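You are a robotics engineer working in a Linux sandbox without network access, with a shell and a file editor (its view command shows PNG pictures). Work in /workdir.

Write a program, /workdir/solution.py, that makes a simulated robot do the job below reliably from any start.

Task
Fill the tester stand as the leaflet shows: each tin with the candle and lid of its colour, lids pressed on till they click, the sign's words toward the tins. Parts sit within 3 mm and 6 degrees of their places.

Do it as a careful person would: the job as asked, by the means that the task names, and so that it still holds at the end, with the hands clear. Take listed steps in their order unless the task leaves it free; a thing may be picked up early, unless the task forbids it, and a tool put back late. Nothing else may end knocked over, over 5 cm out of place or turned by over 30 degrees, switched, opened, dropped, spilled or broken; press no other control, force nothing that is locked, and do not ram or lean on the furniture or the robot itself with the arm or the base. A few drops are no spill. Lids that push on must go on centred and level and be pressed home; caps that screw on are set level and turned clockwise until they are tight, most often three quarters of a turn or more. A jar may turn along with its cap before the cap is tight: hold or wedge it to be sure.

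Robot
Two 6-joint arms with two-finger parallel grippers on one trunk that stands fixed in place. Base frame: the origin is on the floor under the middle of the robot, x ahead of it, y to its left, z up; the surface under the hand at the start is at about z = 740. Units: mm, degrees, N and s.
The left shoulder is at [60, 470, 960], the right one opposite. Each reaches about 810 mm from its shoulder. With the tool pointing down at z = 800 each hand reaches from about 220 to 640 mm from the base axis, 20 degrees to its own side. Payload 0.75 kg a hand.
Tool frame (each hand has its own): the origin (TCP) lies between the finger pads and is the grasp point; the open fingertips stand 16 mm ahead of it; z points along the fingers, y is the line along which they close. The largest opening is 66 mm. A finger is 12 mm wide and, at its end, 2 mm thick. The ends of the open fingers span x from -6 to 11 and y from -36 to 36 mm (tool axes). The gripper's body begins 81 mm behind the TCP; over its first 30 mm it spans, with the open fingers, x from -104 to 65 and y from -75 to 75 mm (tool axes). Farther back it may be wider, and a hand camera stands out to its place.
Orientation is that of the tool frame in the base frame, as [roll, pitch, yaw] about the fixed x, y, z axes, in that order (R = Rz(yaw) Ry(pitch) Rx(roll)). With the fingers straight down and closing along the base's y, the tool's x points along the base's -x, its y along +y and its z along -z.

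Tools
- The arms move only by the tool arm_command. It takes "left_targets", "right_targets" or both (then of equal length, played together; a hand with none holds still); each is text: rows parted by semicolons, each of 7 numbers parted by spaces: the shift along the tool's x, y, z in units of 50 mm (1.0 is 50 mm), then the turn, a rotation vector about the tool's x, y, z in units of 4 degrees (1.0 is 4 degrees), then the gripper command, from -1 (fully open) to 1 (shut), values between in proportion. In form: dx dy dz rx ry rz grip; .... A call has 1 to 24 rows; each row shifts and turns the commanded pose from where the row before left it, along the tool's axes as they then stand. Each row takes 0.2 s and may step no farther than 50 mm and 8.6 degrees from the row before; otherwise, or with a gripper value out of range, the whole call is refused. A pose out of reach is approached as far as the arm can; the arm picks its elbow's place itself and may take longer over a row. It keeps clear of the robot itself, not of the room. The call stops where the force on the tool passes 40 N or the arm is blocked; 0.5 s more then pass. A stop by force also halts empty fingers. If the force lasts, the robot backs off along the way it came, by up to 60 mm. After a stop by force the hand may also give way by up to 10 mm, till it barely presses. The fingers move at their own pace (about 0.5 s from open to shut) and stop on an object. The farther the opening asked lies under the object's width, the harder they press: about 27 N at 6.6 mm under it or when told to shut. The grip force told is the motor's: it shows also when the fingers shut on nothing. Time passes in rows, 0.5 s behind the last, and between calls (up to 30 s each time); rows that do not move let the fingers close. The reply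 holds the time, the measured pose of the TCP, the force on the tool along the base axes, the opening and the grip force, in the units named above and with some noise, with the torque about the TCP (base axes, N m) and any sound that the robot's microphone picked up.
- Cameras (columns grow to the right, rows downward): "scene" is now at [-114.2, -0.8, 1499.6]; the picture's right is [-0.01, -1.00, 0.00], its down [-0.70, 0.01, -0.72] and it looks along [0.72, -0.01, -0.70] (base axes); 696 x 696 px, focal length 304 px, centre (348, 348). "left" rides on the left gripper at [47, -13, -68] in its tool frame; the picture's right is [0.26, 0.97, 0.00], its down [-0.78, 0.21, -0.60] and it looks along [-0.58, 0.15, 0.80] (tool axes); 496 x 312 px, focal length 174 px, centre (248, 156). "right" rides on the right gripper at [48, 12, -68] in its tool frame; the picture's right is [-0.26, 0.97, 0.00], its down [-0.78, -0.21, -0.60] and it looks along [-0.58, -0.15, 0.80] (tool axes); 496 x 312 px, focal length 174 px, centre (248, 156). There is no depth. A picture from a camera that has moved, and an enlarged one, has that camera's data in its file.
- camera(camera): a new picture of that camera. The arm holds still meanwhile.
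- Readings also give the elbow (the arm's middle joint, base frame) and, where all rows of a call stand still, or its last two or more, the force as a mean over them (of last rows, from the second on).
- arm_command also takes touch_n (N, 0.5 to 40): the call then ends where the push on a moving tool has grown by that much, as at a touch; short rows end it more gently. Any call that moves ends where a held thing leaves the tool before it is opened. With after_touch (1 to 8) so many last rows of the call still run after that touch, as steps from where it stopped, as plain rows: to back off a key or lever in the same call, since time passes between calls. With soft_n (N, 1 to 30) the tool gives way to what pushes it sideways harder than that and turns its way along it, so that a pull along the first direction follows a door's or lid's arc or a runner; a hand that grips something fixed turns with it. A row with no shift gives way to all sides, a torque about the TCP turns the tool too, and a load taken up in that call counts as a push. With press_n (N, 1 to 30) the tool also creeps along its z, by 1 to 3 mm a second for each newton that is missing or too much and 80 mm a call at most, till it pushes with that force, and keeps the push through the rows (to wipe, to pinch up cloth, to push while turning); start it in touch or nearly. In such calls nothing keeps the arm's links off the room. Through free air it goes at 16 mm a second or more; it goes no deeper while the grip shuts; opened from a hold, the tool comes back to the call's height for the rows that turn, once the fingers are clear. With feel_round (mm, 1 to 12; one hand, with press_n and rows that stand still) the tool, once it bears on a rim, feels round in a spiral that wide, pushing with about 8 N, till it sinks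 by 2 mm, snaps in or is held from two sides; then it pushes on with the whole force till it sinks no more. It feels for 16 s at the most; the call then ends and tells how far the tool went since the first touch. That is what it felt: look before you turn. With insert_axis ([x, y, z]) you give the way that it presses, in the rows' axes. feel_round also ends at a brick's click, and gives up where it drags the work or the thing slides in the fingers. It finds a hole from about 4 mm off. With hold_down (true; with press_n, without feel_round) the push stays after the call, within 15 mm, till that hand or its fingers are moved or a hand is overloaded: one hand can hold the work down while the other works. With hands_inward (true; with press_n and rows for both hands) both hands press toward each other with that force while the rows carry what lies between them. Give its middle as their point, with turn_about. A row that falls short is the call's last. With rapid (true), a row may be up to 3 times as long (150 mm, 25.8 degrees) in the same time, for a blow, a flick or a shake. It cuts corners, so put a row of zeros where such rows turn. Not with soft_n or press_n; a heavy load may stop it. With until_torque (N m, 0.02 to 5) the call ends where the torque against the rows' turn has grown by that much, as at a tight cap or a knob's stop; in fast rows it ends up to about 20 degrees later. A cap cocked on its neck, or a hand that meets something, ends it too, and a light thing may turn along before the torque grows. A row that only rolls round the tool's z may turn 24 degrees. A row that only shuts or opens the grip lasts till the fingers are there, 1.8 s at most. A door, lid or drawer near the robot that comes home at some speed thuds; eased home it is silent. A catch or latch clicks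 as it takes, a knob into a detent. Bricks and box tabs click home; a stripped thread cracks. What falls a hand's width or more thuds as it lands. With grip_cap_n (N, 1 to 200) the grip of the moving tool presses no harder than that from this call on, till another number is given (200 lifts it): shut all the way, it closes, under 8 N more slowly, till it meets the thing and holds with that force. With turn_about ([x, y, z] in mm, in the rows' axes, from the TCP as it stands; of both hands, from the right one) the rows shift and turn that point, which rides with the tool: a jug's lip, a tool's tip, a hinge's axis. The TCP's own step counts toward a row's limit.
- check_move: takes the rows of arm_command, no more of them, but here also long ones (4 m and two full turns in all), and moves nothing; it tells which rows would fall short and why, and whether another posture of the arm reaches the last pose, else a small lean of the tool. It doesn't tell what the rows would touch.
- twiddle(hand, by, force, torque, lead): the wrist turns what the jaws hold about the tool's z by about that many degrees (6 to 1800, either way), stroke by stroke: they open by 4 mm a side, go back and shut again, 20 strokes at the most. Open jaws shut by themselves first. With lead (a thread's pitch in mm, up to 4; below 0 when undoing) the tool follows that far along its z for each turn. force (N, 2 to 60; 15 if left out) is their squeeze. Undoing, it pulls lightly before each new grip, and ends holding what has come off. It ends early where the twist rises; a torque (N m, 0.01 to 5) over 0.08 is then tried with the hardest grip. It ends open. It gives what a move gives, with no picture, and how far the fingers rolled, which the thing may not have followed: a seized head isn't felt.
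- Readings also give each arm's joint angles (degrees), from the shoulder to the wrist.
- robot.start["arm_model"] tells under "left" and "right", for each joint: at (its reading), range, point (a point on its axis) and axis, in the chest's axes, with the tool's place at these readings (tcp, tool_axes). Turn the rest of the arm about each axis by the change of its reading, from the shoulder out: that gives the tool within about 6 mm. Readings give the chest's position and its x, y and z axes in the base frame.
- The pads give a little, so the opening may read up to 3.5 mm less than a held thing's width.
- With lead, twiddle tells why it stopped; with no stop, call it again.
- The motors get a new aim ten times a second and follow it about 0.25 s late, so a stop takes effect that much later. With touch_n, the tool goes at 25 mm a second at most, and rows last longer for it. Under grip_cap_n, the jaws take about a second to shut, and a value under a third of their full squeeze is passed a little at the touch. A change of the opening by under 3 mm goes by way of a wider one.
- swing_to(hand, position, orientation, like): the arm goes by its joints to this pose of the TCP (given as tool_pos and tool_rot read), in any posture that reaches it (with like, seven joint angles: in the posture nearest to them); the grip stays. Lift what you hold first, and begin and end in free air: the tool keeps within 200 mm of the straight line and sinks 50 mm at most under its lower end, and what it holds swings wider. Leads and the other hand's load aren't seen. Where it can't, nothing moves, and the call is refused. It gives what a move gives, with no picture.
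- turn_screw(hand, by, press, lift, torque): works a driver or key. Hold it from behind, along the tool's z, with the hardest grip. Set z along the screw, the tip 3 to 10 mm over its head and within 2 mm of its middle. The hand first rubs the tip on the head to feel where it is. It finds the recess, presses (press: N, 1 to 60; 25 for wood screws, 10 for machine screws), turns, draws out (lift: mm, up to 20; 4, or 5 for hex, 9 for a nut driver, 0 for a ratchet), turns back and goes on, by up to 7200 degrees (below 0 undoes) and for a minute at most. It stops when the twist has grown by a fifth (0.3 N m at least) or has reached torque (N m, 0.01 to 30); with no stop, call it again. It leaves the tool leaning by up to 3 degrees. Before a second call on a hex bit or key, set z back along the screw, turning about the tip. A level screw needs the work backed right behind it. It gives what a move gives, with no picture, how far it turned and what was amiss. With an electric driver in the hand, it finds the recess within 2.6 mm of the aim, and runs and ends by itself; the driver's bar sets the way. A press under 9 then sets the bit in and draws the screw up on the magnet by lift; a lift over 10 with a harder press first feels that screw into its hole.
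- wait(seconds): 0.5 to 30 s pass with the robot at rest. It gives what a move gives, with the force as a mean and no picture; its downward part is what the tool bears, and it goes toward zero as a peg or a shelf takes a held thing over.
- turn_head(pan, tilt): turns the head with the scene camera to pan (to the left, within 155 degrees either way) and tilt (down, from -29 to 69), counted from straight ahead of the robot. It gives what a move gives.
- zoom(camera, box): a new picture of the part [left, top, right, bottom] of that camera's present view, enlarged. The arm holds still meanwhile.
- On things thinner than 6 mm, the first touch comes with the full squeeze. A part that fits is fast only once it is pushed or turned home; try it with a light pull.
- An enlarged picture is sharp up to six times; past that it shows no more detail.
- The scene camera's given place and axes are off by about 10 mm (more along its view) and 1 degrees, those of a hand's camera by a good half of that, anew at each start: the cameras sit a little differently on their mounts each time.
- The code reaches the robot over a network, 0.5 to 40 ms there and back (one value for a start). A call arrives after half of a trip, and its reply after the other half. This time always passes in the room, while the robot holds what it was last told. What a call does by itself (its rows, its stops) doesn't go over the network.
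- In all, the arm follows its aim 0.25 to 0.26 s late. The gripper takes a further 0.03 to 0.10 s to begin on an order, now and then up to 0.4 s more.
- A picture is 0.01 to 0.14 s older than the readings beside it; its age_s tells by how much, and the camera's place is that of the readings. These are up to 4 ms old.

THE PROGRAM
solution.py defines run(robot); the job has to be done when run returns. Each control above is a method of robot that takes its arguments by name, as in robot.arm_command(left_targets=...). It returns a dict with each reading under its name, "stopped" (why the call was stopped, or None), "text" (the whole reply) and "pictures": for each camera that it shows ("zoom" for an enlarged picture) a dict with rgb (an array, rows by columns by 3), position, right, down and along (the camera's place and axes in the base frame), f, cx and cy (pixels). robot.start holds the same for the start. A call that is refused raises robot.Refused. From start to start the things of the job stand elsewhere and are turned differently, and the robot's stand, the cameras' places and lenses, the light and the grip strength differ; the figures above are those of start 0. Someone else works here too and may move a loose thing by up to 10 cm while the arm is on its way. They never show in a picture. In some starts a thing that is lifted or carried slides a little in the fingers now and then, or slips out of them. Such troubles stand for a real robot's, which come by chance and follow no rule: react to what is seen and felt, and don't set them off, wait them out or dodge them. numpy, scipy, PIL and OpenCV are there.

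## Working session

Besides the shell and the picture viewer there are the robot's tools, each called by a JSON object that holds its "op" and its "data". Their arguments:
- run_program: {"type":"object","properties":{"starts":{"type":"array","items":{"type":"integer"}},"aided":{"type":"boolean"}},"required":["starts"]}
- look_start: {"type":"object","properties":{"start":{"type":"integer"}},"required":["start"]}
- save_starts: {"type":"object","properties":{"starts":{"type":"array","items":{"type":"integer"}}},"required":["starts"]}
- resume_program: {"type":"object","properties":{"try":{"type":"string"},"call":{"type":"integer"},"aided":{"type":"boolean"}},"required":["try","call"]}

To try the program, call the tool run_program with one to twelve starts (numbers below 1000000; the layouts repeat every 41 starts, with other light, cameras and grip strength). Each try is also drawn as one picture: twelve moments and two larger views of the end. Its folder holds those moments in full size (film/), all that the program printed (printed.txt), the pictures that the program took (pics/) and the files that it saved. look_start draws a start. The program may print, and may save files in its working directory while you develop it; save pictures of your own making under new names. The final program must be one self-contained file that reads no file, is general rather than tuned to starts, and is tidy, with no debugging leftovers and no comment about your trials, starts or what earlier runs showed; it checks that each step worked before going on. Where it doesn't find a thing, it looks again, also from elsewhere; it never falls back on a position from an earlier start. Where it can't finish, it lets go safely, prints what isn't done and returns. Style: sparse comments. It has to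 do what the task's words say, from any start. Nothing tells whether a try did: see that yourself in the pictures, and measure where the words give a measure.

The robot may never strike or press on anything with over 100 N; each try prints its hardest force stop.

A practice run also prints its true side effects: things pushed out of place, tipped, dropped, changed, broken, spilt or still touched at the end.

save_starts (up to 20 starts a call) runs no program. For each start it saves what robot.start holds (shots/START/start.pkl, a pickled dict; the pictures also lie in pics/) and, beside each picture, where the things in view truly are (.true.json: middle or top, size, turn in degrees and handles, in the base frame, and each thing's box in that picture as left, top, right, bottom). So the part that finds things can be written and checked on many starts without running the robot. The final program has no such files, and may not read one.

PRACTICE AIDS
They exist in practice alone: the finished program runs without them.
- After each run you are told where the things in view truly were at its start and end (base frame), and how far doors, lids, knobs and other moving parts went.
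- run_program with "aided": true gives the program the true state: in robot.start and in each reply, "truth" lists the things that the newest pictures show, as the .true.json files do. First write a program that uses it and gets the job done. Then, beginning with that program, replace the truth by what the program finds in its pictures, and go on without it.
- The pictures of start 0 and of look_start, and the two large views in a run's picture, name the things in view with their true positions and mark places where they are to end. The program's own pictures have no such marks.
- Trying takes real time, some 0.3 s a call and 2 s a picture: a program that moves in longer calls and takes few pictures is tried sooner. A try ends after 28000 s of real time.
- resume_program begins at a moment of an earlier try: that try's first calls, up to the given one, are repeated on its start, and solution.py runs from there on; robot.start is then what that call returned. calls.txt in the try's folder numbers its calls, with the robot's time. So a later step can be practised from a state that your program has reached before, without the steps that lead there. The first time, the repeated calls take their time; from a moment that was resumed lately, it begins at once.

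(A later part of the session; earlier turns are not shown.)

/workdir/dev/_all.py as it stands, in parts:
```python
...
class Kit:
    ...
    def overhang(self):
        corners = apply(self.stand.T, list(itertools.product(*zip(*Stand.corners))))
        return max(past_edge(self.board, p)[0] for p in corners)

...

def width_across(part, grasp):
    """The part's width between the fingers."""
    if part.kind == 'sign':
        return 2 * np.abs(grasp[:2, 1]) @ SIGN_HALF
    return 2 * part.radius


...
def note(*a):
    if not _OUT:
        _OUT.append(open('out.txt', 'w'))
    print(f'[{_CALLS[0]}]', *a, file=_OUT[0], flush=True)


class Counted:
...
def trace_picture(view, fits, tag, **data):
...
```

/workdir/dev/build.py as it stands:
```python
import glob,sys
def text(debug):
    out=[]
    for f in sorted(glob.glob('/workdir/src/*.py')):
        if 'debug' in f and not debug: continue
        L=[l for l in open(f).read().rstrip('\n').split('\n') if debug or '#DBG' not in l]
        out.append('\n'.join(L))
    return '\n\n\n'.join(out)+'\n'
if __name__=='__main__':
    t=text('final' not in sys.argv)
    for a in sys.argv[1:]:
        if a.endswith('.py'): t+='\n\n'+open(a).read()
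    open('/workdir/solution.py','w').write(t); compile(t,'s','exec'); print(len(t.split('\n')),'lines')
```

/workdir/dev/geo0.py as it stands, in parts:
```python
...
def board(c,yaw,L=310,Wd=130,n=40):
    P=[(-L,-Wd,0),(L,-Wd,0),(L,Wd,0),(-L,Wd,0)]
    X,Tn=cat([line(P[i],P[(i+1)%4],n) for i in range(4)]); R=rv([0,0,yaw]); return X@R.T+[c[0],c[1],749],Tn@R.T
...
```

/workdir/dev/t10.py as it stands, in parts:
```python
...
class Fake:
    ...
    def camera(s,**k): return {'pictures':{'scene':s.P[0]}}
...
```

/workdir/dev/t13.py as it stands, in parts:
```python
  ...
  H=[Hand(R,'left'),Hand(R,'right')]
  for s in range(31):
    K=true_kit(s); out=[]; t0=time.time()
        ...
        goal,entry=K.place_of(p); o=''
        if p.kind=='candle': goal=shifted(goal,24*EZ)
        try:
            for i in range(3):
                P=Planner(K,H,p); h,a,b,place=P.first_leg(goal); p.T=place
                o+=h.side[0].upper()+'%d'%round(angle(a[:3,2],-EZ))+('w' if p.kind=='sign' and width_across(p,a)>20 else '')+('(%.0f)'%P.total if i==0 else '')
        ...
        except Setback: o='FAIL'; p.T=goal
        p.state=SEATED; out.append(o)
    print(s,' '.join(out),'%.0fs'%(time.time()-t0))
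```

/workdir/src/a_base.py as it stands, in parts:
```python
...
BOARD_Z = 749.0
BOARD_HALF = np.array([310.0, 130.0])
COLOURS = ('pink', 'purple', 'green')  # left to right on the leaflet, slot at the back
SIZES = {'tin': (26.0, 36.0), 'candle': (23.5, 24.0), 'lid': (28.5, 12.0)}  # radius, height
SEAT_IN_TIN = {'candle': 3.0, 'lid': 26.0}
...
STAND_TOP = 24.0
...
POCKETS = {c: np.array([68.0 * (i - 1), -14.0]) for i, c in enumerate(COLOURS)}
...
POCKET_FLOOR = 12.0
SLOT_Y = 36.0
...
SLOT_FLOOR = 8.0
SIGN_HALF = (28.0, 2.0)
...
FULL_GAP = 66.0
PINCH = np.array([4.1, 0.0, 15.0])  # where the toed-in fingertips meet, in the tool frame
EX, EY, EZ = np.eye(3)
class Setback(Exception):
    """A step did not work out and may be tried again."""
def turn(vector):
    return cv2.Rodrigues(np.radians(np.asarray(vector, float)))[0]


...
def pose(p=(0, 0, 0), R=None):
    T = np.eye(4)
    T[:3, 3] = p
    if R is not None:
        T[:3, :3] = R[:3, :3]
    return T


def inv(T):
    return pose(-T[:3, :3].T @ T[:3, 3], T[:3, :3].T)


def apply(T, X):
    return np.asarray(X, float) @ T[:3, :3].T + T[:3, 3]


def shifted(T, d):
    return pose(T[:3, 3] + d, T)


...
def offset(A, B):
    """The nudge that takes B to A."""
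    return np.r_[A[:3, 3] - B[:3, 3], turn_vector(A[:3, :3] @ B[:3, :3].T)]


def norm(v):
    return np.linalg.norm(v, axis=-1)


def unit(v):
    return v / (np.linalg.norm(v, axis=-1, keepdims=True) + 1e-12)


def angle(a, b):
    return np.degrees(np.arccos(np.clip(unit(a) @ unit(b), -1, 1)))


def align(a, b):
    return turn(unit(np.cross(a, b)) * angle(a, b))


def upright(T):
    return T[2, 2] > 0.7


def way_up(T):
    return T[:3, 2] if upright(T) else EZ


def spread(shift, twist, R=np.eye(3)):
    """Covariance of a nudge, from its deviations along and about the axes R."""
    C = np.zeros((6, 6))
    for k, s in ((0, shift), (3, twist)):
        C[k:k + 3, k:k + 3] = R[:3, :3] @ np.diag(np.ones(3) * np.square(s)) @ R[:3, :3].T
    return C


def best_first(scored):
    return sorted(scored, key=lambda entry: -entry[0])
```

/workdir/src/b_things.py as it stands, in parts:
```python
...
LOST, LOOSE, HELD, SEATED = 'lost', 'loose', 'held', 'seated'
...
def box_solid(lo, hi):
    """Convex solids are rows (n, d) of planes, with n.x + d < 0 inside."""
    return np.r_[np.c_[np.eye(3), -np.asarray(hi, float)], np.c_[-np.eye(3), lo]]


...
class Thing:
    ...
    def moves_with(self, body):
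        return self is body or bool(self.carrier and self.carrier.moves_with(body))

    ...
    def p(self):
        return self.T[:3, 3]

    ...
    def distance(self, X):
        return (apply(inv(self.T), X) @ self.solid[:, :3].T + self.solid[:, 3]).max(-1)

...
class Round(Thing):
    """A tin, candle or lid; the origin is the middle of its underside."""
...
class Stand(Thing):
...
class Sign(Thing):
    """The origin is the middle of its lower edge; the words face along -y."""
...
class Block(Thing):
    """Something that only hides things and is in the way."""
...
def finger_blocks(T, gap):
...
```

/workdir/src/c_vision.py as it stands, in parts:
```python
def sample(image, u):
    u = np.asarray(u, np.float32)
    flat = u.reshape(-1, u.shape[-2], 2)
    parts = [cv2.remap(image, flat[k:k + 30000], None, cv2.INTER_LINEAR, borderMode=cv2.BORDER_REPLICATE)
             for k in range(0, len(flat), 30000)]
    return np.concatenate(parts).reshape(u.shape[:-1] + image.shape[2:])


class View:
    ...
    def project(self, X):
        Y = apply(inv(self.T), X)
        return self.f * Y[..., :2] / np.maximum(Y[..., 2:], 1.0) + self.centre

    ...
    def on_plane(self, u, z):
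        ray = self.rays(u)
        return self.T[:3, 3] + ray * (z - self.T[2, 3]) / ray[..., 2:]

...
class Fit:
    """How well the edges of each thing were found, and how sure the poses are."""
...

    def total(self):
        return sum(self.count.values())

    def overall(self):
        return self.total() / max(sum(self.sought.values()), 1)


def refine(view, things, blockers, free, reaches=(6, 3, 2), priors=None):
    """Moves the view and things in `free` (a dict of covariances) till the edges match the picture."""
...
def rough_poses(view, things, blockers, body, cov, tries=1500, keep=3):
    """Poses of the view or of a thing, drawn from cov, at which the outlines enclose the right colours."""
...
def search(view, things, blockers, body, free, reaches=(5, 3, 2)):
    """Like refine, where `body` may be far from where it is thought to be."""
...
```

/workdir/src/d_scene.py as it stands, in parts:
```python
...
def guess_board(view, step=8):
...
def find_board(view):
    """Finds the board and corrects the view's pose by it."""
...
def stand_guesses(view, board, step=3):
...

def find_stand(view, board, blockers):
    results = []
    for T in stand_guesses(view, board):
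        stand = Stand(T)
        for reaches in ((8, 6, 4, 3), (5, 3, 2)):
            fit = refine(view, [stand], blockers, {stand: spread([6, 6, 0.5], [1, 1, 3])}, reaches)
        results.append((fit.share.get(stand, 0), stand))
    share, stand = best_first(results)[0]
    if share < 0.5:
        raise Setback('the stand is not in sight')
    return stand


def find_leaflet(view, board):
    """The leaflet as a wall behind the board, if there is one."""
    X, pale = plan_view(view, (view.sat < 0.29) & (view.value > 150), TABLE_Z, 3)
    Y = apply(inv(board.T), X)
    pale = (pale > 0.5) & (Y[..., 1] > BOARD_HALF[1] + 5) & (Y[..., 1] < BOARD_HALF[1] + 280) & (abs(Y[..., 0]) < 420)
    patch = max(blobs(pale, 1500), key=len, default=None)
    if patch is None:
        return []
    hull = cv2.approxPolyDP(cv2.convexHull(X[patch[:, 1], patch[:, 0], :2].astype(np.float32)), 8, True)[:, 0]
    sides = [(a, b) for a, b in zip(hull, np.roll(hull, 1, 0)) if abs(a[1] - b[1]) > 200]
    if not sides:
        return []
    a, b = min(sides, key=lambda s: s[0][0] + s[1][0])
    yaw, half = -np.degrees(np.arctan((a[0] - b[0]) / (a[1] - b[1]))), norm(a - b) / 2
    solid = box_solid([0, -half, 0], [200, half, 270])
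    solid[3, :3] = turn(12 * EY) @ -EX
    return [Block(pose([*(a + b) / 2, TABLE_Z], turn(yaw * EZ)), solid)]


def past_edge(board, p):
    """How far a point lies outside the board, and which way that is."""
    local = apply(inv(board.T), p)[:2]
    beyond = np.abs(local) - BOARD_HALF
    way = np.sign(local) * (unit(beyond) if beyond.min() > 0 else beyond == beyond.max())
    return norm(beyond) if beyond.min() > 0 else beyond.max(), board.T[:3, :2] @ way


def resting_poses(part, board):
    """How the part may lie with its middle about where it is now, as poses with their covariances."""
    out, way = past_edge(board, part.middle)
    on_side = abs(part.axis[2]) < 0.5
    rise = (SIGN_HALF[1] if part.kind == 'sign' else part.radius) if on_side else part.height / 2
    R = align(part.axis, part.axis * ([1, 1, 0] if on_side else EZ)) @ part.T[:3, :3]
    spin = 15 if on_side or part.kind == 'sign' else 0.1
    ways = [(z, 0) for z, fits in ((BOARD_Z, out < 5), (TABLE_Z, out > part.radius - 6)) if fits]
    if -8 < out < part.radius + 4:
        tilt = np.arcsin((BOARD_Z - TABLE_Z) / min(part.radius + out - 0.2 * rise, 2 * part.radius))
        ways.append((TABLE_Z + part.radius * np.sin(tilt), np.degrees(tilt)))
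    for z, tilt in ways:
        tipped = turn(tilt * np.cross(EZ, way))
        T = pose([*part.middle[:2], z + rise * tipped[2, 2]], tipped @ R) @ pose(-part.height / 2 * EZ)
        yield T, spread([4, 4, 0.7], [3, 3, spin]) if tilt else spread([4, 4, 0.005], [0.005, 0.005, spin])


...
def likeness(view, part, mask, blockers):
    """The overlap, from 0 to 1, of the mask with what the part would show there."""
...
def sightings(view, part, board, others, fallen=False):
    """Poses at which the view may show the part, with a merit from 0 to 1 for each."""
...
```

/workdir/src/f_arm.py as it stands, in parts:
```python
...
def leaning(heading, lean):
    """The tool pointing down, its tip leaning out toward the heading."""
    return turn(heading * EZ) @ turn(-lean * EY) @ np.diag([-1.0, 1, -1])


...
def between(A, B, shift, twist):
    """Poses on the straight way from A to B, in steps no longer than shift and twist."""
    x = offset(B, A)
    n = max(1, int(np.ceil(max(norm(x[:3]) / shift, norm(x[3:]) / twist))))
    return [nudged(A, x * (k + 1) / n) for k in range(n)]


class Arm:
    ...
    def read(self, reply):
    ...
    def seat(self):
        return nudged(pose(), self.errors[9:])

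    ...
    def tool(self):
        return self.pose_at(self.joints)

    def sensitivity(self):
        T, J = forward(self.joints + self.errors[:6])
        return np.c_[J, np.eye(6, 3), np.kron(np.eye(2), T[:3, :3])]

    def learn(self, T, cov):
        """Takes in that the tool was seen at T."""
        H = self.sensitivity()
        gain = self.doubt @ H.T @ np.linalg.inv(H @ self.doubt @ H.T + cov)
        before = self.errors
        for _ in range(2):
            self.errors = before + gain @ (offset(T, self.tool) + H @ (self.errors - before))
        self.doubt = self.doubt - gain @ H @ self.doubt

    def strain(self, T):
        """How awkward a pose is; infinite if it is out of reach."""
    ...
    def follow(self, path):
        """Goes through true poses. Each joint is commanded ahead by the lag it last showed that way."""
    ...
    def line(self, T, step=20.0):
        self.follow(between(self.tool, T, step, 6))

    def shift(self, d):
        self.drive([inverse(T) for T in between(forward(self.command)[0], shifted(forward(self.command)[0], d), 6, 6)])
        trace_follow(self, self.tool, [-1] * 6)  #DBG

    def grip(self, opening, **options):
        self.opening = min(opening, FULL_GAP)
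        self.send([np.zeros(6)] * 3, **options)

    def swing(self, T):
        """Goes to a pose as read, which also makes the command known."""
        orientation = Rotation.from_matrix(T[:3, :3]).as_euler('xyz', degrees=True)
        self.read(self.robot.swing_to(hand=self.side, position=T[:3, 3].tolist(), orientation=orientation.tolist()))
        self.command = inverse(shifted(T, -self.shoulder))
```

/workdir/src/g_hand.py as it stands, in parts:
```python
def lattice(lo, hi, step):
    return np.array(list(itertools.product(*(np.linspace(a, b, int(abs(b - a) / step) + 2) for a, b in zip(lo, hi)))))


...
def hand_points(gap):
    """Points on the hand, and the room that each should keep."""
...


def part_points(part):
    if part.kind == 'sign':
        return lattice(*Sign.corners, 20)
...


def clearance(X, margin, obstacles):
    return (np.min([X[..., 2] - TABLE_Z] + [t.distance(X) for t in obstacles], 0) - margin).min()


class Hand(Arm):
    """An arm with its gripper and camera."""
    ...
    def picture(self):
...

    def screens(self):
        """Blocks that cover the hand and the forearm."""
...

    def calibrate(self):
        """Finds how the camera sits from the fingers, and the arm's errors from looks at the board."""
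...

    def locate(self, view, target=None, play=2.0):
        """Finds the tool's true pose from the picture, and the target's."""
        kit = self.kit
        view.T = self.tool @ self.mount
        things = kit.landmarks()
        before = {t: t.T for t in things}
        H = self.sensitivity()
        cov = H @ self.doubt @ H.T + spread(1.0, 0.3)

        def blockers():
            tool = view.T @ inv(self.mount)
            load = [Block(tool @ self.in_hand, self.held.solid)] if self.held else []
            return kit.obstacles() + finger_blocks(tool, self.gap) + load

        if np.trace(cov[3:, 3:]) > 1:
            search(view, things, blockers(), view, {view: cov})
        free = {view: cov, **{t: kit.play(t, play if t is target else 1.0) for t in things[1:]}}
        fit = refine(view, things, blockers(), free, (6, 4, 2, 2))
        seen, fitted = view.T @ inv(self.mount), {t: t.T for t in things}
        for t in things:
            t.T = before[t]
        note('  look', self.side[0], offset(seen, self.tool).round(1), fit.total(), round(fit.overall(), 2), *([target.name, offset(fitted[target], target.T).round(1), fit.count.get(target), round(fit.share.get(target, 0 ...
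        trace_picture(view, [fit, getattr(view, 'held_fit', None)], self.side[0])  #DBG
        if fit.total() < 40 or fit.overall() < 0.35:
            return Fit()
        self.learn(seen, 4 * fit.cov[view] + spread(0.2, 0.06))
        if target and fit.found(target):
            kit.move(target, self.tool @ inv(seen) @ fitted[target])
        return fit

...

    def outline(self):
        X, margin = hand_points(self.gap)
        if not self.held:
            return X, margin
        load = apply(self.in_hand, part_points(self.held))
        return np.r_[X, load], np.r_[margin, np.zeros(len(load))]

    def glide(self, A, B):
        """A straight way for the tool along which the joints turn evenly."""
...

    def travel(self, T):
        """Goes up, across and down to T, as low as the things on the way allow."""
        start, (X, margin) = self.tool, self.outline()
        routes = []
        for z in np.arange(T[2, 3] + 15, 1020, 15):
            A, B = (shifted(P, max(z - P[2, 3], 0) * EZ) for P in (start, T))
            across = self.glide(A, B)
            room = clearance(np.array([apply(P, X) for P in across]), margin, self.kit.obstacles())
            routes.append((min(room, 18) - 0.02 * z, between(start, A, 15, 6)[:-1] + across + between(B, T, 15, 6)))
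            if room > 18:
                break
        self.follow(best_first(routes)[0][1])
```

View /workdir/dev/m.png

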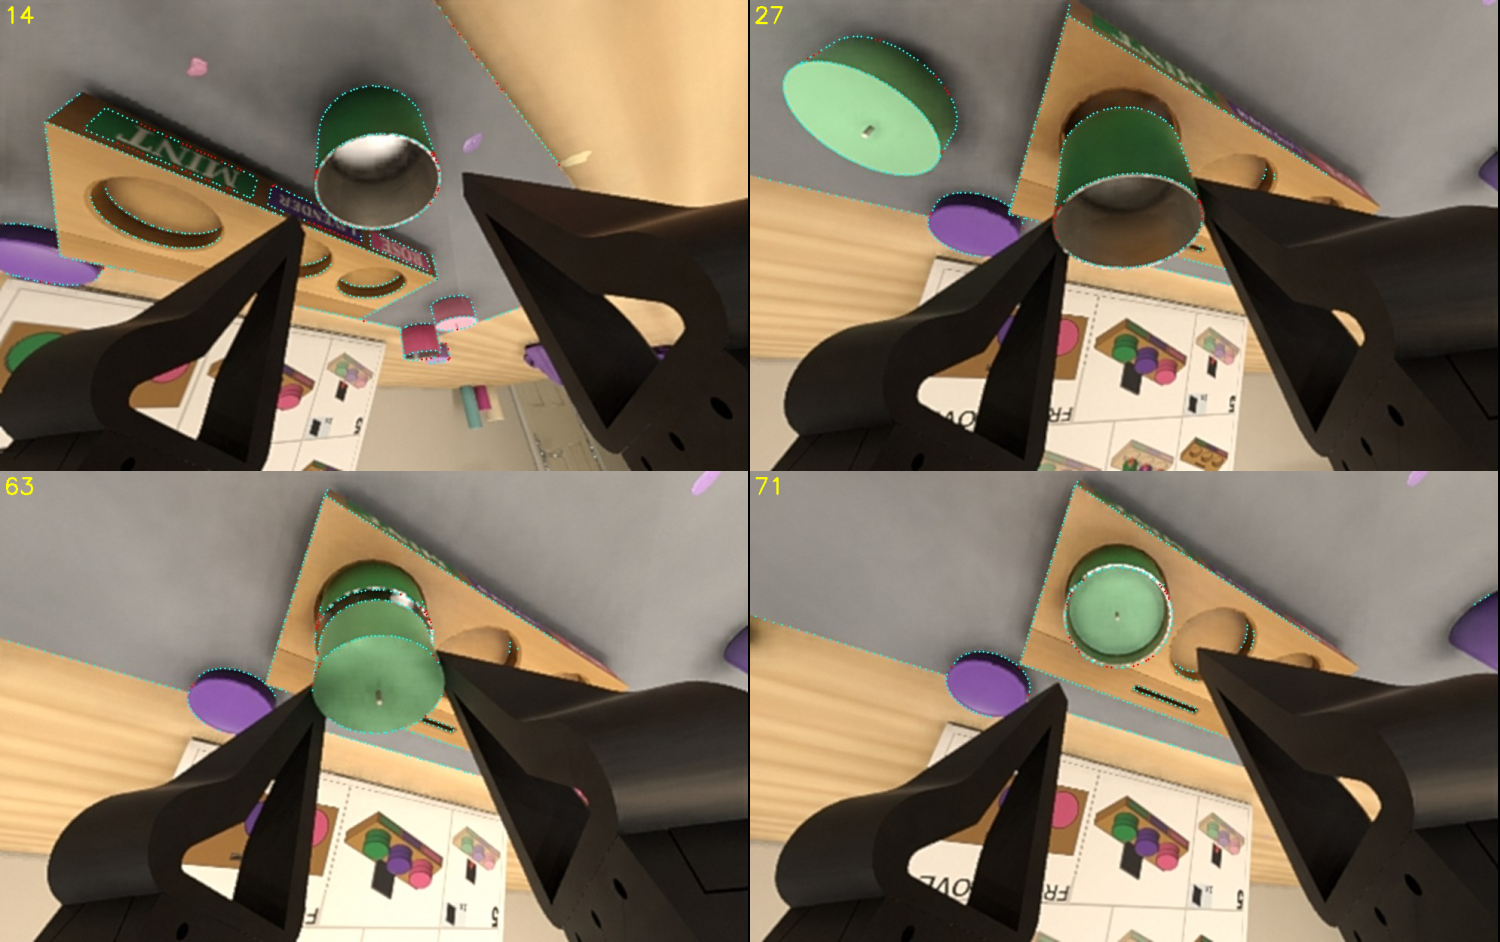

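```bash
cd /workdir/src; python3 - <<'E'
def sub(f,a,b,n=1):
    s=open(f).read(); assert a in s,(f,a); open(f,'w').write(s.replace(a,b,n))
s=open('d_scene.py').read()
a=s.index('def find_stand'); b=s.index('def find_leaflet')
s=s[:a]+'''def find_stand(view, board, stand, load=(), blockers=()):
    """Sets the pose of the stand, which may already carry some parts."""
    things, before = [stand, *load], stand.T
    blockers = [*blockers, *things]
    guesses = stand_guesses(view, board)
    if load:
        guesses += rough_poses(view, things, things, stand, spread([50, 50, 0.1], [0.1, 0.1, 20]), 4000)
    results = []
    for stand.T in guesses:
        for reaches in ((8, 6, 4, 3), (5, 3, 2)):
            fit = refine(view, things, blockers, {stand: spread([6, 6, 0.5], [1, 1, 3])}, reaches)
        results.append((fit.total() / (sum(fit.sought.values()) + 20), stand.T))
    share, stand.T = best_first(results)[0]
    note('find_stand', [round(r[0], 2) for r in results])  #DBG
    if share < 0.45:
        stand.T = before
        raise Setback('the stand is not in sight')
    if overhang(board, stand) < 15:
        stand.T = pose([*stand.p[:2], BOARD_Z], align(stand.axis, EZ) @ stand.T[:3, :3])


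'''+s[b:]
s=s.replace('''def resting_poses(''','''def overhang(board, stand):
    return max(past_edge(board, p)[0] for p in apply(stand.T, list(itertools.product(*zip(*stand.corners)))))


def resting_poses(''')
open('d_scene.py','w').write(s)
E
cat > e_kit.py <<'E'
class Kit:
    """What is known of the things on the table, and the scene camera that watches them."""

    def __init__(self, robot):
        self.robot = robot
        self.wide = View(robot.camera(camera='scene')['pictures']['scene'])
        view = self.zoom(guess_board(self.wide).p, 600)
        self.board, self.stand, self.holder = find_board(view), Stand(pose()), None
        self.fixtures = find_leaflet(view, self.board)
        find_stand(view, self.board, self.stand)
        self.rounds = {(k, c): Round(k, c, pose()) for k in SIZES for c in COLOURS}
        self.sign = Sign(pose())
        self.parts = [*self.rounds.values(), self.sign]
        for part in self.parts:
            part.state = LOST
        self.find_lost(view, [])
        things = self.landmarks()
        for reaches in ((4, 3), (3, 2, 2)):
            free = {t: self.play(t, 3.0) for t in things[1:]}
            refine(view, things, self.obstacles(), {view: spread([6, 6, 8], 0.6, view.T), **free}, reaches)
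        self.wide.T = view.T

    def zoom(self, point, half):
        u = self.wide.project(point)
        n = int(min(half * self.wide.f / norm(point - self.wide.T[:3, 3]), self.wide.size.min() / 2))
        left, top = np.clip(u - n, 0, self.wide.size - 2 * n).astype(int).tolist()
        view = View(self.robot.zoom(camera='scene', box=[left, top, left + 2 * n, top + 2 * n])['pictures']['zoom'])
        view.T = self.wide.T
        return view

    def having(self, *states):
        return [part for part in self.parts if part.state in states]

    def mark(self, part, state, T=None):
        T = part.T if T is None else T
        part.state, part.carrier = state, self.base_of(part) if state == SEATED else None
        part.T = T

    def load_of(self, thing):
        return [part for part in self.having(SEATED) if part.carrier.moves_with(thing)]

    def landmarks(self):
        resting = [self.board, self.stand] + self.having(LOOSE)
        return resting + [part for thing in resting for part in self.load_of(thing)]

    def obstacles(self, but=()):
        return [t for t in self.landmarks() + self.fixtures if not any(map(t.moves_with, but))]

    def play(self, thing, shift):
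        """How far a resting thing may be from its known pose."""
        spin = 0.1 if isinstance(thing, Round) and upright(thing.T) else shift * (1.0 if thing is self.sign else 0.4)
        if angle(thing.axis, EZ) > 0.5 or (thing is self.stand and overhang(self.board, thing) > 15):
            return spread([shift, shift, 0.8], [2.5, 2.5, spin])
        return spread([shift, shift, 0.005], [0.005, 0.005, spin])

    def base_of(self, part):
        return self.stand if part.kind in ('tin', 'sign') else self.rounds['tin', part.colour]

    def place_of(self, part):
        """Where the part belongs, and how far above that it enters its base."""
        if part.kind == 'sign':
            return self.stand.T @ pose([0, SLOT_Y, SLOT_FLOOR]), STAND_TOP - SLOT_FLOOR
        if part.kind == 'tin':
            return self.stand.T @ pose([*POCKETS[part.colour], POCKET_FLOOR]), STAND_TOP - POCKET_FLOOR
        tin, z = self.base_of(part), SEAT_IN_TIN[part.kind]
        return tin.T @ pose(z * EZ), tin.height - z

    def survey(self, screens):
        """Checks that things are still where they were, and finds those that are not."""
        view = self.zoom(self.board.p, 600)
        things, blockers = self.landmarks(), self.obstacles() + screens
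        before = {t: t.T for t in things if not t.carrier}
        fit = refine(view, things, blockers, {t: self.play(t, 1.5) for t in before}, (3, 2, 2))
        note('survey', *[f'{t.name}:{fit.share[t]:.2f}/{fit.sought[t]}' + (f'({norm(t.p - before[t][:3, 3]):.1f})' if t in before else '') for t in things])  #DBG
        trace_picture(view, [fit], 's')  #DBG
        for thing, T in before.items():
            if thing is not self.board and norm(thing.p - T[:3, 3]) < 2.5:
                thing.T = T
        if fit.sought.get(self.stand, 0) > 30 and fit.share[self.stand] < 0.5:
            find_stand(view, self.board, self.stand, self.load_of(self.stand), screens)
        for part in things[2:]:
            others = [t for t in blockers[1:] if t is not part]
            in_sight = fit.sought.get(part, 0) > 12 and not (part.kind == 'candle' and part.carrier)
            if in_sight: part.like = likeness(view, part, view.masks[part.material], others)  #DBG
            if in_sight and likeness(view, part, view.masks[part.material], others) < (0.25 if part.carrier else 0.45):
                note('gone', part.name, part.like)  #DBG
                self.mark(part, LOST)
        note('   like', *[f'{getattr(t, "like", 0):.2f}' for t in things[2:]])  #DBG
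        self.find_lost(view, screens)

    def find_lost(self, view, screens):
        for fallen in (False, True):
            others = self.obstacles([self.board, self.holder]) + screens
            found = [(merit, part, T) for part in self.having(LOST)
                     for merit, T in sightings(view, part, self.board, others, fallen)]
            for merit, part, T in best_first(found):
                middle = apply(T, part.height / 2 * EZ)
                taken = any(norm(middle - p.middle) < 25 for p in self.having(LOOSE) if p.colour == part.colour)
                if part.state == LOST and merit > 0.25 and not taken:
                    self.mark(part, LOOSE, T)
                    part.merit = merit  #DBG
                    note('found', part.name, round(merit, 2), part.middle.round(), round(angle(part.axis, EZ)))  #DBG
                    if part is self.sign:
                        self.read_sign(view)

    def read_sign(self, view):
        """Settles which face of the sign has the words; upright, it stands in its holder."""
        sign = self.sign
        if sign.axis[2] > 0.9 and not self.holder:
            sign.T = shifted(sign.T, view.on_plane(view.project(sign.middle), sign.middle[2] + 2) - sign.middle)
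            self.holder = Block(sign.T, box_solid([-36, -12, -2], [36, 12, 14]))
            self.fixtures.append(self.holder)
        face = [(x, 0, z) for x in range(-24, 25) for z in range(18, 66)]
        shade = sample(view.value, view.project(apply(sign.T, face)))
        words = (shade > np.percentile(shade, 25) + 25).mean()
        sign.words = words  #DBG
        if (words > 0.04) != (apply(inv(sign.T), view.T[:3, 3])[1] < 0):
            sign.T = sign.T @ pose(R=turn(180 * EZ))
E
python3 - <<'E'
s=open('g_hand.py').read()
a=s.index('    def locate('); b=s.index('    def outline(')
s=s[:a]+'''    def blockers(self, tool):
        load = [Block(tool @ self.in_hand, self.held.solid)] if self.held else []
        return self.kit.obstacles() + finger_blocks(tool, self.gap) + load

    def locate(self, view, target=None):
        """Finds the tool's true pose from the picture, and the target's."""
        kit = self.kit
        view.T = self.tool @ self.mount
        things = kit.landmarks()
        before = {t: t.T for t in things[1:] if not t.carrier}
        H = self.sensitivity()
        cov = H @ self.doubt @ H.T + spread(0.7, 0.2)
        if np.trace(cov[3:, 3:]) > 1:
            search(view, things, self.blockers(self.tool), view, {view: cov})
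        free = {view: cov, **{t: kit.play(t, 3.0 if t is target else 1.0) for t in before}}
        fit = refine(view, things, self.blockers(view.T @ inv(self.mount)), free, (6, 4, 2, 2))
        seen, good = view.T @ inv(self.mount), fit.total() > 40 and fit.overall() > 0.35
        note('  look', self.side[0], offset(seen, self.tool).round(1), fit.total(), round(fit.overall(), 2), *([target.name, offset(target.T, before[target]).round(1), fit.count.get(target), round(fit.share.get(target, 0), 2)] if target else []))  #DBG
        trace_picture(view, [fit, getattr(view, 'held_fit', None)], self.side[0])  #DBG
        for thing, T in before.items():
            if not (thing is target and good and fit.found(thing)):
                thing.T = T
        if good:
            self.learn(seen, 4 * fit.cov[view] + spread(0.2, 0.06))
        view.T = self.tool @ self.mount
        return fit if good else Fit()

    def see_held(self, view):
        """Finds how the held part sits in the fingers."""
        part, world, fingers = self.held, self.held.T, finger_blocks(pose(), self.gap)
        view.T, results = self.mount, []
        for scale in (0.2, 1, 3):
            part.T, free = self.in_hand, {part: spread([3, 1, 3], [2, 5, 2]) * scale ** 2}
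            if scale < 3:
                fit = refine(view, [part], fingers, free, (8, 5, 3, 2))
            elif best_first(results)[0][0] < 0.7:
                fit = search(view, [part], fingers, part, free, (8, 5, 3, 2))
            else:
                break
            results.append((fit.merit(part) - 0.05 * scale, part.T))
        merit, T = best_first(results)[0]
        note('  held', offset(T, self.in_hand).round(1), [round(r[0], 2) for r in results], 'loose', offset(results[1][1], self.in_hand).round(1))  #DBG
        view.held_fit = fit  #DBG
        part.T = world
        if merit < 0.3:
            raise Setback(f'the {part.name} is not in sight between the fingers')
        self.in_hand = T

    def look(self, target=None):
        view = self.picture()
        if self.held:
            self.check_grip()
            self.see_held(view)
        return view, self.locate(view, target)

    def inspect(self, view, part, guesses):
        """Sets the part to the best fit from some poses with their covariances; the first ones are preferred."""
        before, blockers, results = part.T, self.blockers(self.tool), []
        for part.T, cov in guesses:
            merit = refine(view, [part], blockers, {part: cov}, (8, 5, 3, 2)).merit(part)
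            results.append((merit - 0.03 * len(results), part.T))
        if best_first(results)[0][0] < 0.6:
            part.T = before
            fit = search(view, [part], blockers, part, {part: spread(10, 10)}, (8, 5, 3, 2))
            results.append((fit.merit(part) - 0.15, part.T))
        merit, T = best_first(results)[0]
        note('  inspect', part.name, offset(T, before).round(1), [round(r[0], 2) for r in results], 'z', T[2, 3].round(1), 'tilt', angle(T[:3, 2], EZ).round(1))  #DBG
        part.T = T if merit > 0.4 else before
        return merit > 0.4

    def grips(self):
        return self.gap > 0.4 * width_across(self.held, inv(self.in_hand))

    def check_grip(self):
        if not self.grips():
            raise Setback(f'the {self.held.name} is not in the fingers')

'''+s[b:]
a=s.index('    def travel(')
s=s[:a]+'''    def travel(self, T):
        """Goes up, across and down to T, as low as the things on the way allow."""
        start, (X, margin) = self.tool, self.outline()
        routes = []
        for z in np.arange(min(start[2, 3], T[2, 3]), 1040, 12):
            A, B = (shifted(P, max(z - P[2, 3], least) * EZ) for P, least in ((start, 0), (T, 15)))
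            across = self.glide(A, B)
            swept = np.array([apply(P, X) for P in across])
            room = min(clearance(swept, margin, self.kit.obstacles()), swept[..., 2].min() - BOARD_Z - 33)
            routes.append((min(room, 18) - 0.02 * z, between(start, A, 15, 6)[:-1] + across + between(B, T, 12, 6)))
            if room > 18:
                break
        self.follow(best_first(routes)[0][1])

    def outward(self):
        return unit((self.tool[:3, 3] - self.shoulder) * [1, 1, 0])

    def miss(self, aim, point):
        """How far a point of the tool lies beside aim's z axis, and how high on it."""
        d = apply(self.tool, point) - aim[:3, 3]
        height = d @ aim[:3, 2]
        return d - height * aim[:3, 2], height

    def step_down(self, aim, point, height):
        """The elbow lags behind outward corrections and catches up later, so these are made gently."""
        aside, now = self.miss(aim, point)
        aside -= 0.65 * min(aside @ self.outward(), 0) * self.outward()
        self.shift(min(height - now, 0) * aim[:3, 2] - aside)

    def line_up(self, aim, point, height, tolerance):
        """Comes down aim's z axis to that height, and tells whether the point is on the axis."""
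        for _ in range(9):
            aside, now = self.miss(aim, point)
            note('     line_up r %.1f t %.1f h %.1f' % (aside @ self.outward(), aside @ np.cross(EZ, self.outward()), now - height))  #DBG
            if now < height + 1 and (norm(aside) < tolerance or aside @ self.outward() < -tolerance):
                break
            self.step_down(aim, point, max(height, now - 4))
        return norm(self.miss(aim, point)[0]) < tolerance

    def lower(self, aim, point, floor, push):
        """Goes down aim's z axis to the floor, a click or that much push. Returns the height and any sound."""
        axis, height = aim[:3, 2], self.miss(aim, point)[1]
        asked, idle = height, self.force @ axis
        while True:
            step = np.clip(height - floor, 1.5, 3)
            aside = self.miss(aim, point)[0]
            self.shift(-step * axis - 0.4 * aside / max(norm(aside), 1))
            asked, height = asked - step, self.miss(aim, point)[1]
            sound, pressing = self.reply.get('heard') or '', self.force @ axis - idle > push
            note('     lower r %.1f t %.1f h %.1f asked %.1f F %.1f' % (aside @ self.outward(), aside @ np.cross(EZ, self.outward()), height, asked, self.force @ axis - idle))  #DBG
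            if height < floor + 0.7 or 'snap' in sound or (pressing and height > asked + 2) or height > asked + 2.5 * push:
                break
        if height > asked + 2:
            self.shift((height - asked) * axis)
        return height, sound
'''
s=s.replace('''def clearance(''','''def width_across(part, grasp):
    """The part's width between the fingers."""
    return 2 * np.abs(grasp[:2, 1]) @ SIGN_HALF if part.kind == 'sign' else 2 * part.radius


def clearance(''')
open('g_hand.py','w').write(s)
def sub(f,a,b,n=1):
    s=open(f).read(); assert a in s,(f,a); open(f,'w').write(s.replace(a,b,n))
sub('c_vision.py','''    def total(self):''','''    def merit(self, thing):
        sought = self.sought.get(thing, 0)
        return self.share.get(thing, 0) * sought / (sought + 4)

    def total(self):''')
sub('f_arm.py','''        self.doubt = self.doubt - gain @ H @ self.doubt
''','''        self.doubt = self.doubt - gain @ H @ self.doubt
        self.errors[9:] = offset(self.seat() @ inv(self.tool) @ T, pose())
''')
E
cat > h_plan.py <<'E'
GRIP_DEPTH = {'tin': 14.0, 'candle': 10.0, 'lid': 7.5, 'sign': 20.0}
LEANS = (0, 10, 17, 24, 30, 35, 40, 45, 50, 55, 60)
CANDLE_DROP = 22.0


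def grasp_on(part, heading, lean):
    """The tool's pose in the part's frame."""
    return pose((part.height - GRIP_DEPTH[part.kind]) * EZ, leaning(heading, lean)) @ pose(-PINCH)


class Planner:
    """Chooses the hand and its poses for taking a part to a place."""

    def __init__(self, kit, hands, part):
        self.kit, self.hands, self.part = kit, hands, part
        self.obstacles = kit.obstacles([part])

    def spins(self, hand, T, grasp):
        """The grasps that are as good as this one, since the part is round."""
        if self.part.kind == 'sign':
            return [grasp]
        x, y, _ = np.cross(EZ, T[:3, 3] - hand.shoulder if upright(T) else T[:3, 2]) @ T[:3, :3]
        square = np.degrees(np.arctan2(y, x) - np.arctan2(grasp[1, 1], grasp[0, 1]))
        return [pose(R=turn((square + a) * EZ)) @ grasp for a in range(0, 360, 12 if upright(T) else 180)]

    def crowding(self, T, grasp, extra):
        X, margin = hand_points(min(width_across(self.part, grasp) + extra, FULL_GAP))
        X = apply(T @ grasp, X)
        room = clearance(np.array([X + 3 * way_up(T), X + 25 * way_up(T)]), margin, self.obstacles)
        return 3 * max(1 - room / 6, 0) ** 2 if room > 0.5 else np.inf

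    def best_spin(self, hand, T, grasp, extra):
        options = [(max(hand.strain(shifted(T @ g, h * way_up(T))) for h in (0, 35)), g)
                   for g in self.spins(hand, T, grasp)]
        best = np.inf, grasp
        for strain, g in sorted(options, key=lambda o: o[0]):
            if strain < best[0]:
                best = min(best, (strain + self.crowding(T, g, extra), g), key=lambda o: o[0])
        return best

    def holds(self, T):
        """The ways to hold the part at T, or as it is held now: cost, hand and grasp."""
        if T is None:
            return [(0, hand, inv(hand.in_hand)) for hand in self.hands if hand.held]
        sign = self.part.kind == 'sign'
        senses = (1, -1) if sign or not upright(T) else (1,)
        ways = []
        for hand, lean, sense, heading in itertools.product(self.hands, LEANS, senses, range(0, 360, 90 if sign else 360)):
            cost, grasp = self.best_spin(hand, T, grasp_on(self.part, heading, sense * lean), 20)
            if cost < np.inf:
                ways.append((cost + ((lean - 12) / 22) ** 2 + (sense < 0) * lean / 20 + (heading % 180 > 0) * 2, hand, grasp))
        return ways

    def carry(self, holds, T):
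        """The best of these holds for going to T: its cost, the hand, and the grasp as it is at either end."""
        ways = [(np.inf, None, None, None)]
        for cost, hand, take in holds:
            more, put = self.best_spin(hand, T, take, 6)
            ways.append((cost + more, hand, take, put))
        return min(ways, key=lambda w: w[0])

    def free_spots(self):
        """Clear places on the board, those that both hands reach best first."""
        X = apply(self.kit.board.T, lattice([*(30 - BOARD_HALF), 0], [*(BOARD_HALF - 30), 0], 12)[::2])
        room = np.min([t.distance(X + 6 * EZ) for t in self.obstacles[1:]], 0) - self.part.radius
        far = np.max([norm(X - hand.shoulder) for hand in self.hands], 0)
        spots = []
        for k in np.argsort(far - 2 * np.minimum(room, 40)):
            if room[k] > 12 and all(norm(X[k] - p) > 40 for p in spots):
                spots.append(X[k])
        return [pose(p) for p in spots[:4]]

    def first_leg(self):
        """Returns the hand, the grasps, and a spot to set the part down at if it can't go straight to its place."""
        part = self.part
        goal = self.kit.place_of(part)[0] @ pose((part.kind == 'candle') * CANDLE_DROP * EZ)
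        holds = self.holds(None if part.state == HELD else part.T)
        options = [(*self.carry(holds, goal), None)]
        if options[0][0] > 4 and part.kind != 'sign':
            for spot in self.free_spots():
                cost, *way = self.carry(holds, spot)
                options.append((cost + self.carry(self.holds(spot), goal)[0] + 3, *way, spot))
        cost, *way = min(options, key=lambda o: o[0])
        self.total = cost  #DBG
        if cost == np.inf:
            raise Setback(f'no hand can take the {part.name} to its place')
        return way
E
cat > i_job.py <<'E'
class Job:
    def __init__(self, robot):
        self.robot = robot
        self.hands = [Hand(robot, side) for side in ('left', 'right')]
        for hand in self.hands:
            hand.swing(hand.home)
        self.kit = Kit(robot)
        self.busy = None

    def use(self, hand):
        """Only one hand is over the board at a time."""
        if self.busy is hand:
            return
        if self.busy:
            self.busy.travel(self.busy.home)
        self.busy = hand
        if hand and not hand.kit:
            hand.kit = self.kit
            hand.calibrate()

    def survey(self):
        self.kit.survey([block for hand in self.hands for block in hand.screens()])

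    def sight(self, hand, part):
        """Finds a loose part from close by. Returns how far it is from where it was thought to be."""
        kit, before = self.kit, part.T
        view, _ = hand.look(part)
        if not hand.inspect(view, part, [(part.T, kit.play(part, 3)), *resting_poses(part, kit.board)]):
            kit.mark(part, LOST)
            raise Setback(f'the {part.name} is no longer where it was')
        return norm(offset(part.T, before))

    def pick(self, hand, part, grasp):
        """Returns False where the part lies otherwise than the grasp was planned for."""
        note('PICK', part.name, hand.side, round(angle(grasp[:3, 2], -EZ)))  #DBG
        pinch = apply(grasp, PINCH)
        depth = ((apply(part.T, part_points(part)) - apply(part.T, pinch)) @ way_up(part.T)).max()
        hand.opening = min(width_across(part, grasp) + 22, FULL_GAP)
        hand.travel(shifted(part.T @ grasp, (depth + 35) * way_up(part.T)))
        if self.sight(hand, part) > 10:
            return False
        hand.line(shifted(part.T @ grasp, (depth + 14) * way_up(part.T) + 1.5 * hand.outward()), 8)
        self.sight(hand, part)
        aim = pose(apply(part.T, pinch), align(EZ, way_up(part.T)))
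        hand.line_up(aim, PINCH, depth + 5, 1.5)
        hand.line_up(aim, PINCH, 0.5, 1.5)
        if self.sight(hand, part) > 5:
            raise Setback(f'the {part.name} has moved under the fingers')
        hand.held, hand.in_hand = part, inv(hand.tool) @ part.T
        hand.in_hand[1, 3] -= apply(hand.in_hand, pinch)[1]
        self.kit.mark(part, HELD)
        hand.grip(0)
        note('  gripped', hand.gap, apply(hand.in_hand, pinch) - PINCH)  #DBG
        hand.check_grip()
        hand.line(shifted(hand.tool, 28 * aim[:3, 2]), 6)
        hand.look()
        return True

    def put(self, hand, part, grasp, spot):
        kit = self.kit
        note('PUT', part.name, spot is None)  #DBG

        def place():
            return kit.place_of(part)[0] if spot is None else spot

        def tool_for(height):
            T = place()
            R = T[:3, :3] @ grasp[:3, :3] @ hand.in_hand[:3, :3]
            R = T if part.kind == 'sign' else align(R[:, 2], T[:3, 2]) @ R
            T = pose(apply(T, height * EZ), R) @ inv(hand.in_hand)
            return T

        def look():
            if spot is not None:
                hand.look()
            elif not hand.look(kit.stand)[1].found(kit.stand):
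                raise Setback('the stand is no longer where it was')

        entry = kit.place_of(part)[1] if spot is None else 0.0
        hand.travel(tool_for(entry + 28))
        look()
        for attempt in range(5):
            hand.line(shifted(tool_for(entry + 14), 1.5 * hand.outward()), 5)
            look()
            foot = hand.in_hand[:3, 3]
            if hand.line_up(place(), foot, entry + 3, 0.9 + 0.2 * attempt if entry else 3):
                tips = apply(inv(hand.in_hand), hand_points(hand.gap)[0])[:, 2].min()
                floor = entry + 2 - tips if part.kind == 'candle' and entry else -3
                height, sound = hand.lower(place(), foot, floor, 11 if part.kind == 'lid' and entry else 3.5)
                note('  lowered', round(height, 1), sound)  #DBG
                if 'snap' in sound or height < max(floor, 0) + 3.5:
                    break
            hand.line(shifted(hand.tool, (entry + 28 - hand.miss(place(), foot)[1]) * place()[:3, 2]), 5)
        else:
            raise Setback(f'the {part.name} does not go in')
        hand.grip(hand.gap + 8)
        hand.held = None
        kit.mark(part, SEATED if spot is None else LOOSE, place())
        hand.line(shifted(hand.tool, (GRIP_DEPTH[part.kind] + 25) * part.axis), 6)
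        if spot is None:
            self.check(hand, part)

    def check(self, hand, part):
        kit = self.kit
        view, _ = hand.look(kit.stand)
        place = kit.place_of(part)[0]
        found = hand.inspect(view, part, [(place, spread([0.5, 0.5, 0.1], 0.1)), (place, spread(3, [4, 4, 1]))])
        miss = apply(inv(place), part.p)
        note('  CHECK', part.name, found, miss.round(1), angle(part.axis, place[:3, 2]).round(1))  #DBG
        if not found or norm(miss) > 2.5 or angle(part.axis, place[:3, 2]) > 5:
            kit.mark(part, LOOSE if found else LOST)
            raise Setback(f'the {part.name} does not sit in its place')

    def back_off(self):
        """Clears the scene camera's view after a setback."""
        hand = self.busy
        if not hand:
            return
        if hand.held and not hand.grips():
            self.kit.mark(hand.held, LOST)
            hand.held = None
        hand.line(shifted(hand.tool, 30 * EZ), 6)
        if hand.held:
            side = apply(self.kit.board.T, [-np.sign(hand.shoulder[1]) * 250, -30, 130])
            hand.travel(pose(side, leaning(hand.heading(side), 10)))
        else:
            self.use(None)

    def install(self, part):
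        for _ in range(6):
            try:
                self.survey()
                if part.state == SEATED:
                    return
                if part.state == LOST:
                    raise Setback(f'the {part.name} is not in sight')
                hand, take, put, spot = Planner(self.kit, self.hands, part).first_leg()
                self.use(hand)
                if part.state == HELD or self.pick(hand, part, take):
                    self.put(hand, part, put, spot)
                if part.state == SEATED:
                    return
            except Setback as setback:
                print(setback)
                note('SETBACK', setback)  #DBG
                self.back_off()
        if part.state == HELD:
            raise Setback('stuck')


def run(robot):
    robot = Counted(robot)  #DBG
    job = Job(robot)
    for part in job.kit.parts:
        if job.kit.base_of(part).state in (None, SEATED):
            job.install(part)
    job.use(None)
    job.survey()
    print('not done:', [p.name for p in job.kit.parts if p.state != SEATED])
    trace_picture(job.kit.zoom(job.kit.stand.p, 150), [], 'end')  #DBG
E
cd ../dev; python3 - <<'E'
s=open('t13.py').read()
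s=s.replace("        if p.kind=='candle': goal=shifted(goal,24*EZ)\n","")
s=s.replace("h,a,b,place=P.first_leg(goal); p.T=place","h,a,b,place=P.first_leg(); place=goal if place is None else place; p.T=place")
s=s.replace("p.state=SEATED;","K.mark(p,SEATED,goal);").replace("for s in range(31):","for s in map(int,sys.argv[1:]) if sys.argv[1:] else range(31):")
open('t13.py','w').write(s)
E
python3 build.py; python3 t13.py 2 3 5 9 10 20 24 29
```

```text
1562 lines
2 L30(1) L17(0) L30(1) L10(0) L17(1) L30(3) L10(0) R30(2) R17(1) L50(5) 2s
3 L24(1) R35(2) L24(4)R24 L24(2) L35(3) L10(4)R24 R40(4) R24(1) R17(1) R50w(8) 5s
5 L17(0) L24(1) R10(0) L17(1) L24(1) R10(0) L17(0) R17(0) R17(0) R40(3) 2s
9 L60(7) L17(0) L10(0) L17(2) L10(0) L10(0) R17(0) R30(2) R45(6) L24(6) 4s
10 L17(0) L30(1) L40(4) L17(1) L30(2) L10(5)R30 L17(0) L30(1) R17(0) R55w(12) 3s
20 L50(4) L45(4) L55(8) L35(3) L40(4) L45(7) R17(0) L40(4) R45(7) FAIL 7s
24 L17(1) L24(0) L35(3) L17(1) L24(1) L35(4) L24(0) R35(3) R24(0) FAIL 2s
29 L0(0) L17(0) L24(1) L0(1) L17(1) L24(2) R24(1) R30(3) R10(4)L30 R50w(10) 4s
```

{"op": "run_program", "data": {"starts": [5], "aided": true}}

```text
start 5: the program ran to its end; ended at 520 s after 527 calls; force stops 0; side effects: ts sign is still touched; picture: runs/017_start5/film.png
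truly, at the start (base frame, mm): tester stand middle [490.0, -20.0, 761.0], turned -90.0 degrees; pink tester tin middle [585.0, 229.0, 767.0], turned 81.0 degrees; pink tester candle middle [499.0, 193.0, 764.0], turned 52.0 degrees; purple tester tin middle [371.0, 163.0, 767.0], turned 121.0 degrees; purple tester candle middle [663.0, 367.0, 755.0], turned 90.0 degrees; green tester tin middle [389.0, -22.0, 767.0], turned 149.0 degrees; green tester candle middle [510.0, -183.0, 764.0], turned 162.0 degrees; scent sign middle [415.0, -188.0, 786.0], turned -90.0 degrees; pink tester lid middle [296.0, -60.0, 746.0], turned -90.0 degrees; purple tester lid middle [586.0, -142.0, 755.0], turned 81.0 degrees; green tester lid middle [613.0, -319.0, 751.0], turned -152.0 degrees; grey kit board middle [465.0, -20.0, 752.0], turned -90.0 degrees
truly, at the end (base frame, mm): tester stand middle [489.0, -21.0, 761.0], turned -90.0 degrees; pink tester tin middle [474.0, 47.0, 779.0], turned 59.0 degrees; purple tester tin middle [474.0, -22.0, 779.0], turned 170.0 degrees; purple tester candle middle [475.0, -21.0, 779.0], turned 60.0 degrees; green tester tin middle [474.0, -89.0, 779.0], turned 138.0 degrees; scent sign middle [309.0, -585.0, 976.0], turned -180.0 degrees; pink tester lid middle [474.0, 47.0, 793.0], turned -82.0 degrees; purple tester lid middle [474.0, -22.0, 793.0], turned 97.0 degrees; green tester lid middle [474.0, -89.0, 793.0], turned -124.0 degrees; brown shipping carton left bottom flap middle [340.0, -710.0, 749.0], turned to 0.0 degrees (shut 90.0, open 0.0); brown shipping carton left wall middle [430.0, -710.0, 749.0], turned to 2.0 degrees (shut 90.0, open 0.0); brown shipping carton front bottom flap middle [336.0, -745.0, 742.0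], turned to 0.0 degrees (shut 90.0, open 0.0); purple t-shirt middle [515.0, 652.0, 773.0], its own corners (two of the hem, then the upper outer ends) [[489.0, 608.0, 775.0], [480.0, 631.0, 741.0], [522.0, 692.0, 741.0], [540.0, 535.0, 751.0]], the middle of its top edge [578.0, 645.0, 742.0], 18% lying open; brown shipping carton middle [430.0, -745.0, 742.0], turned -90.0 degrees; brown shipping carton left top flap middle [520.0, -710.0, 749.0], turned to 0.0 degrees (shut 90.0, open 0.0); brown shipping carton front top flap middle [524.0, -745.0, 742.0], turned to 0.0 degrees (shut 90.0, open 0.0)
truly, parts that move: brown shipping carton left bottom flap turns from 90 (shut) to 0 (open) degrees: 0 at the start, 0 to 0 on the way, 0 at the end; brown shipping carton front bottom flap turns from 90 (shut) to 0 (open) degrees: 0 at the start, 0 to 0 on the way, 0 at the end; brown shipping carton left wall turns from 90 (shut) to 0 (open) degrees: 2 at the start, 2 to 2 on the way, 2 at the end; brown shipping carton left top flap turns from 90 (shut) to 0 (open) degrees: 0 at the start, 0 to 0 on the way, 0 at the end; brown shipping carton front top flap turns from 90 (shut) to 0 (open) degrees: 0 at the start, 0 to 0 on the way, 0 at the end
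the purple candle does not go in
the purple candle does not sit in its place
the sign does not go in
the sign is not in the fingers
the sign is not in sight
the sign is not in sight
the sign is not in sight
the sign is not in sight
not done: ['sign']
```

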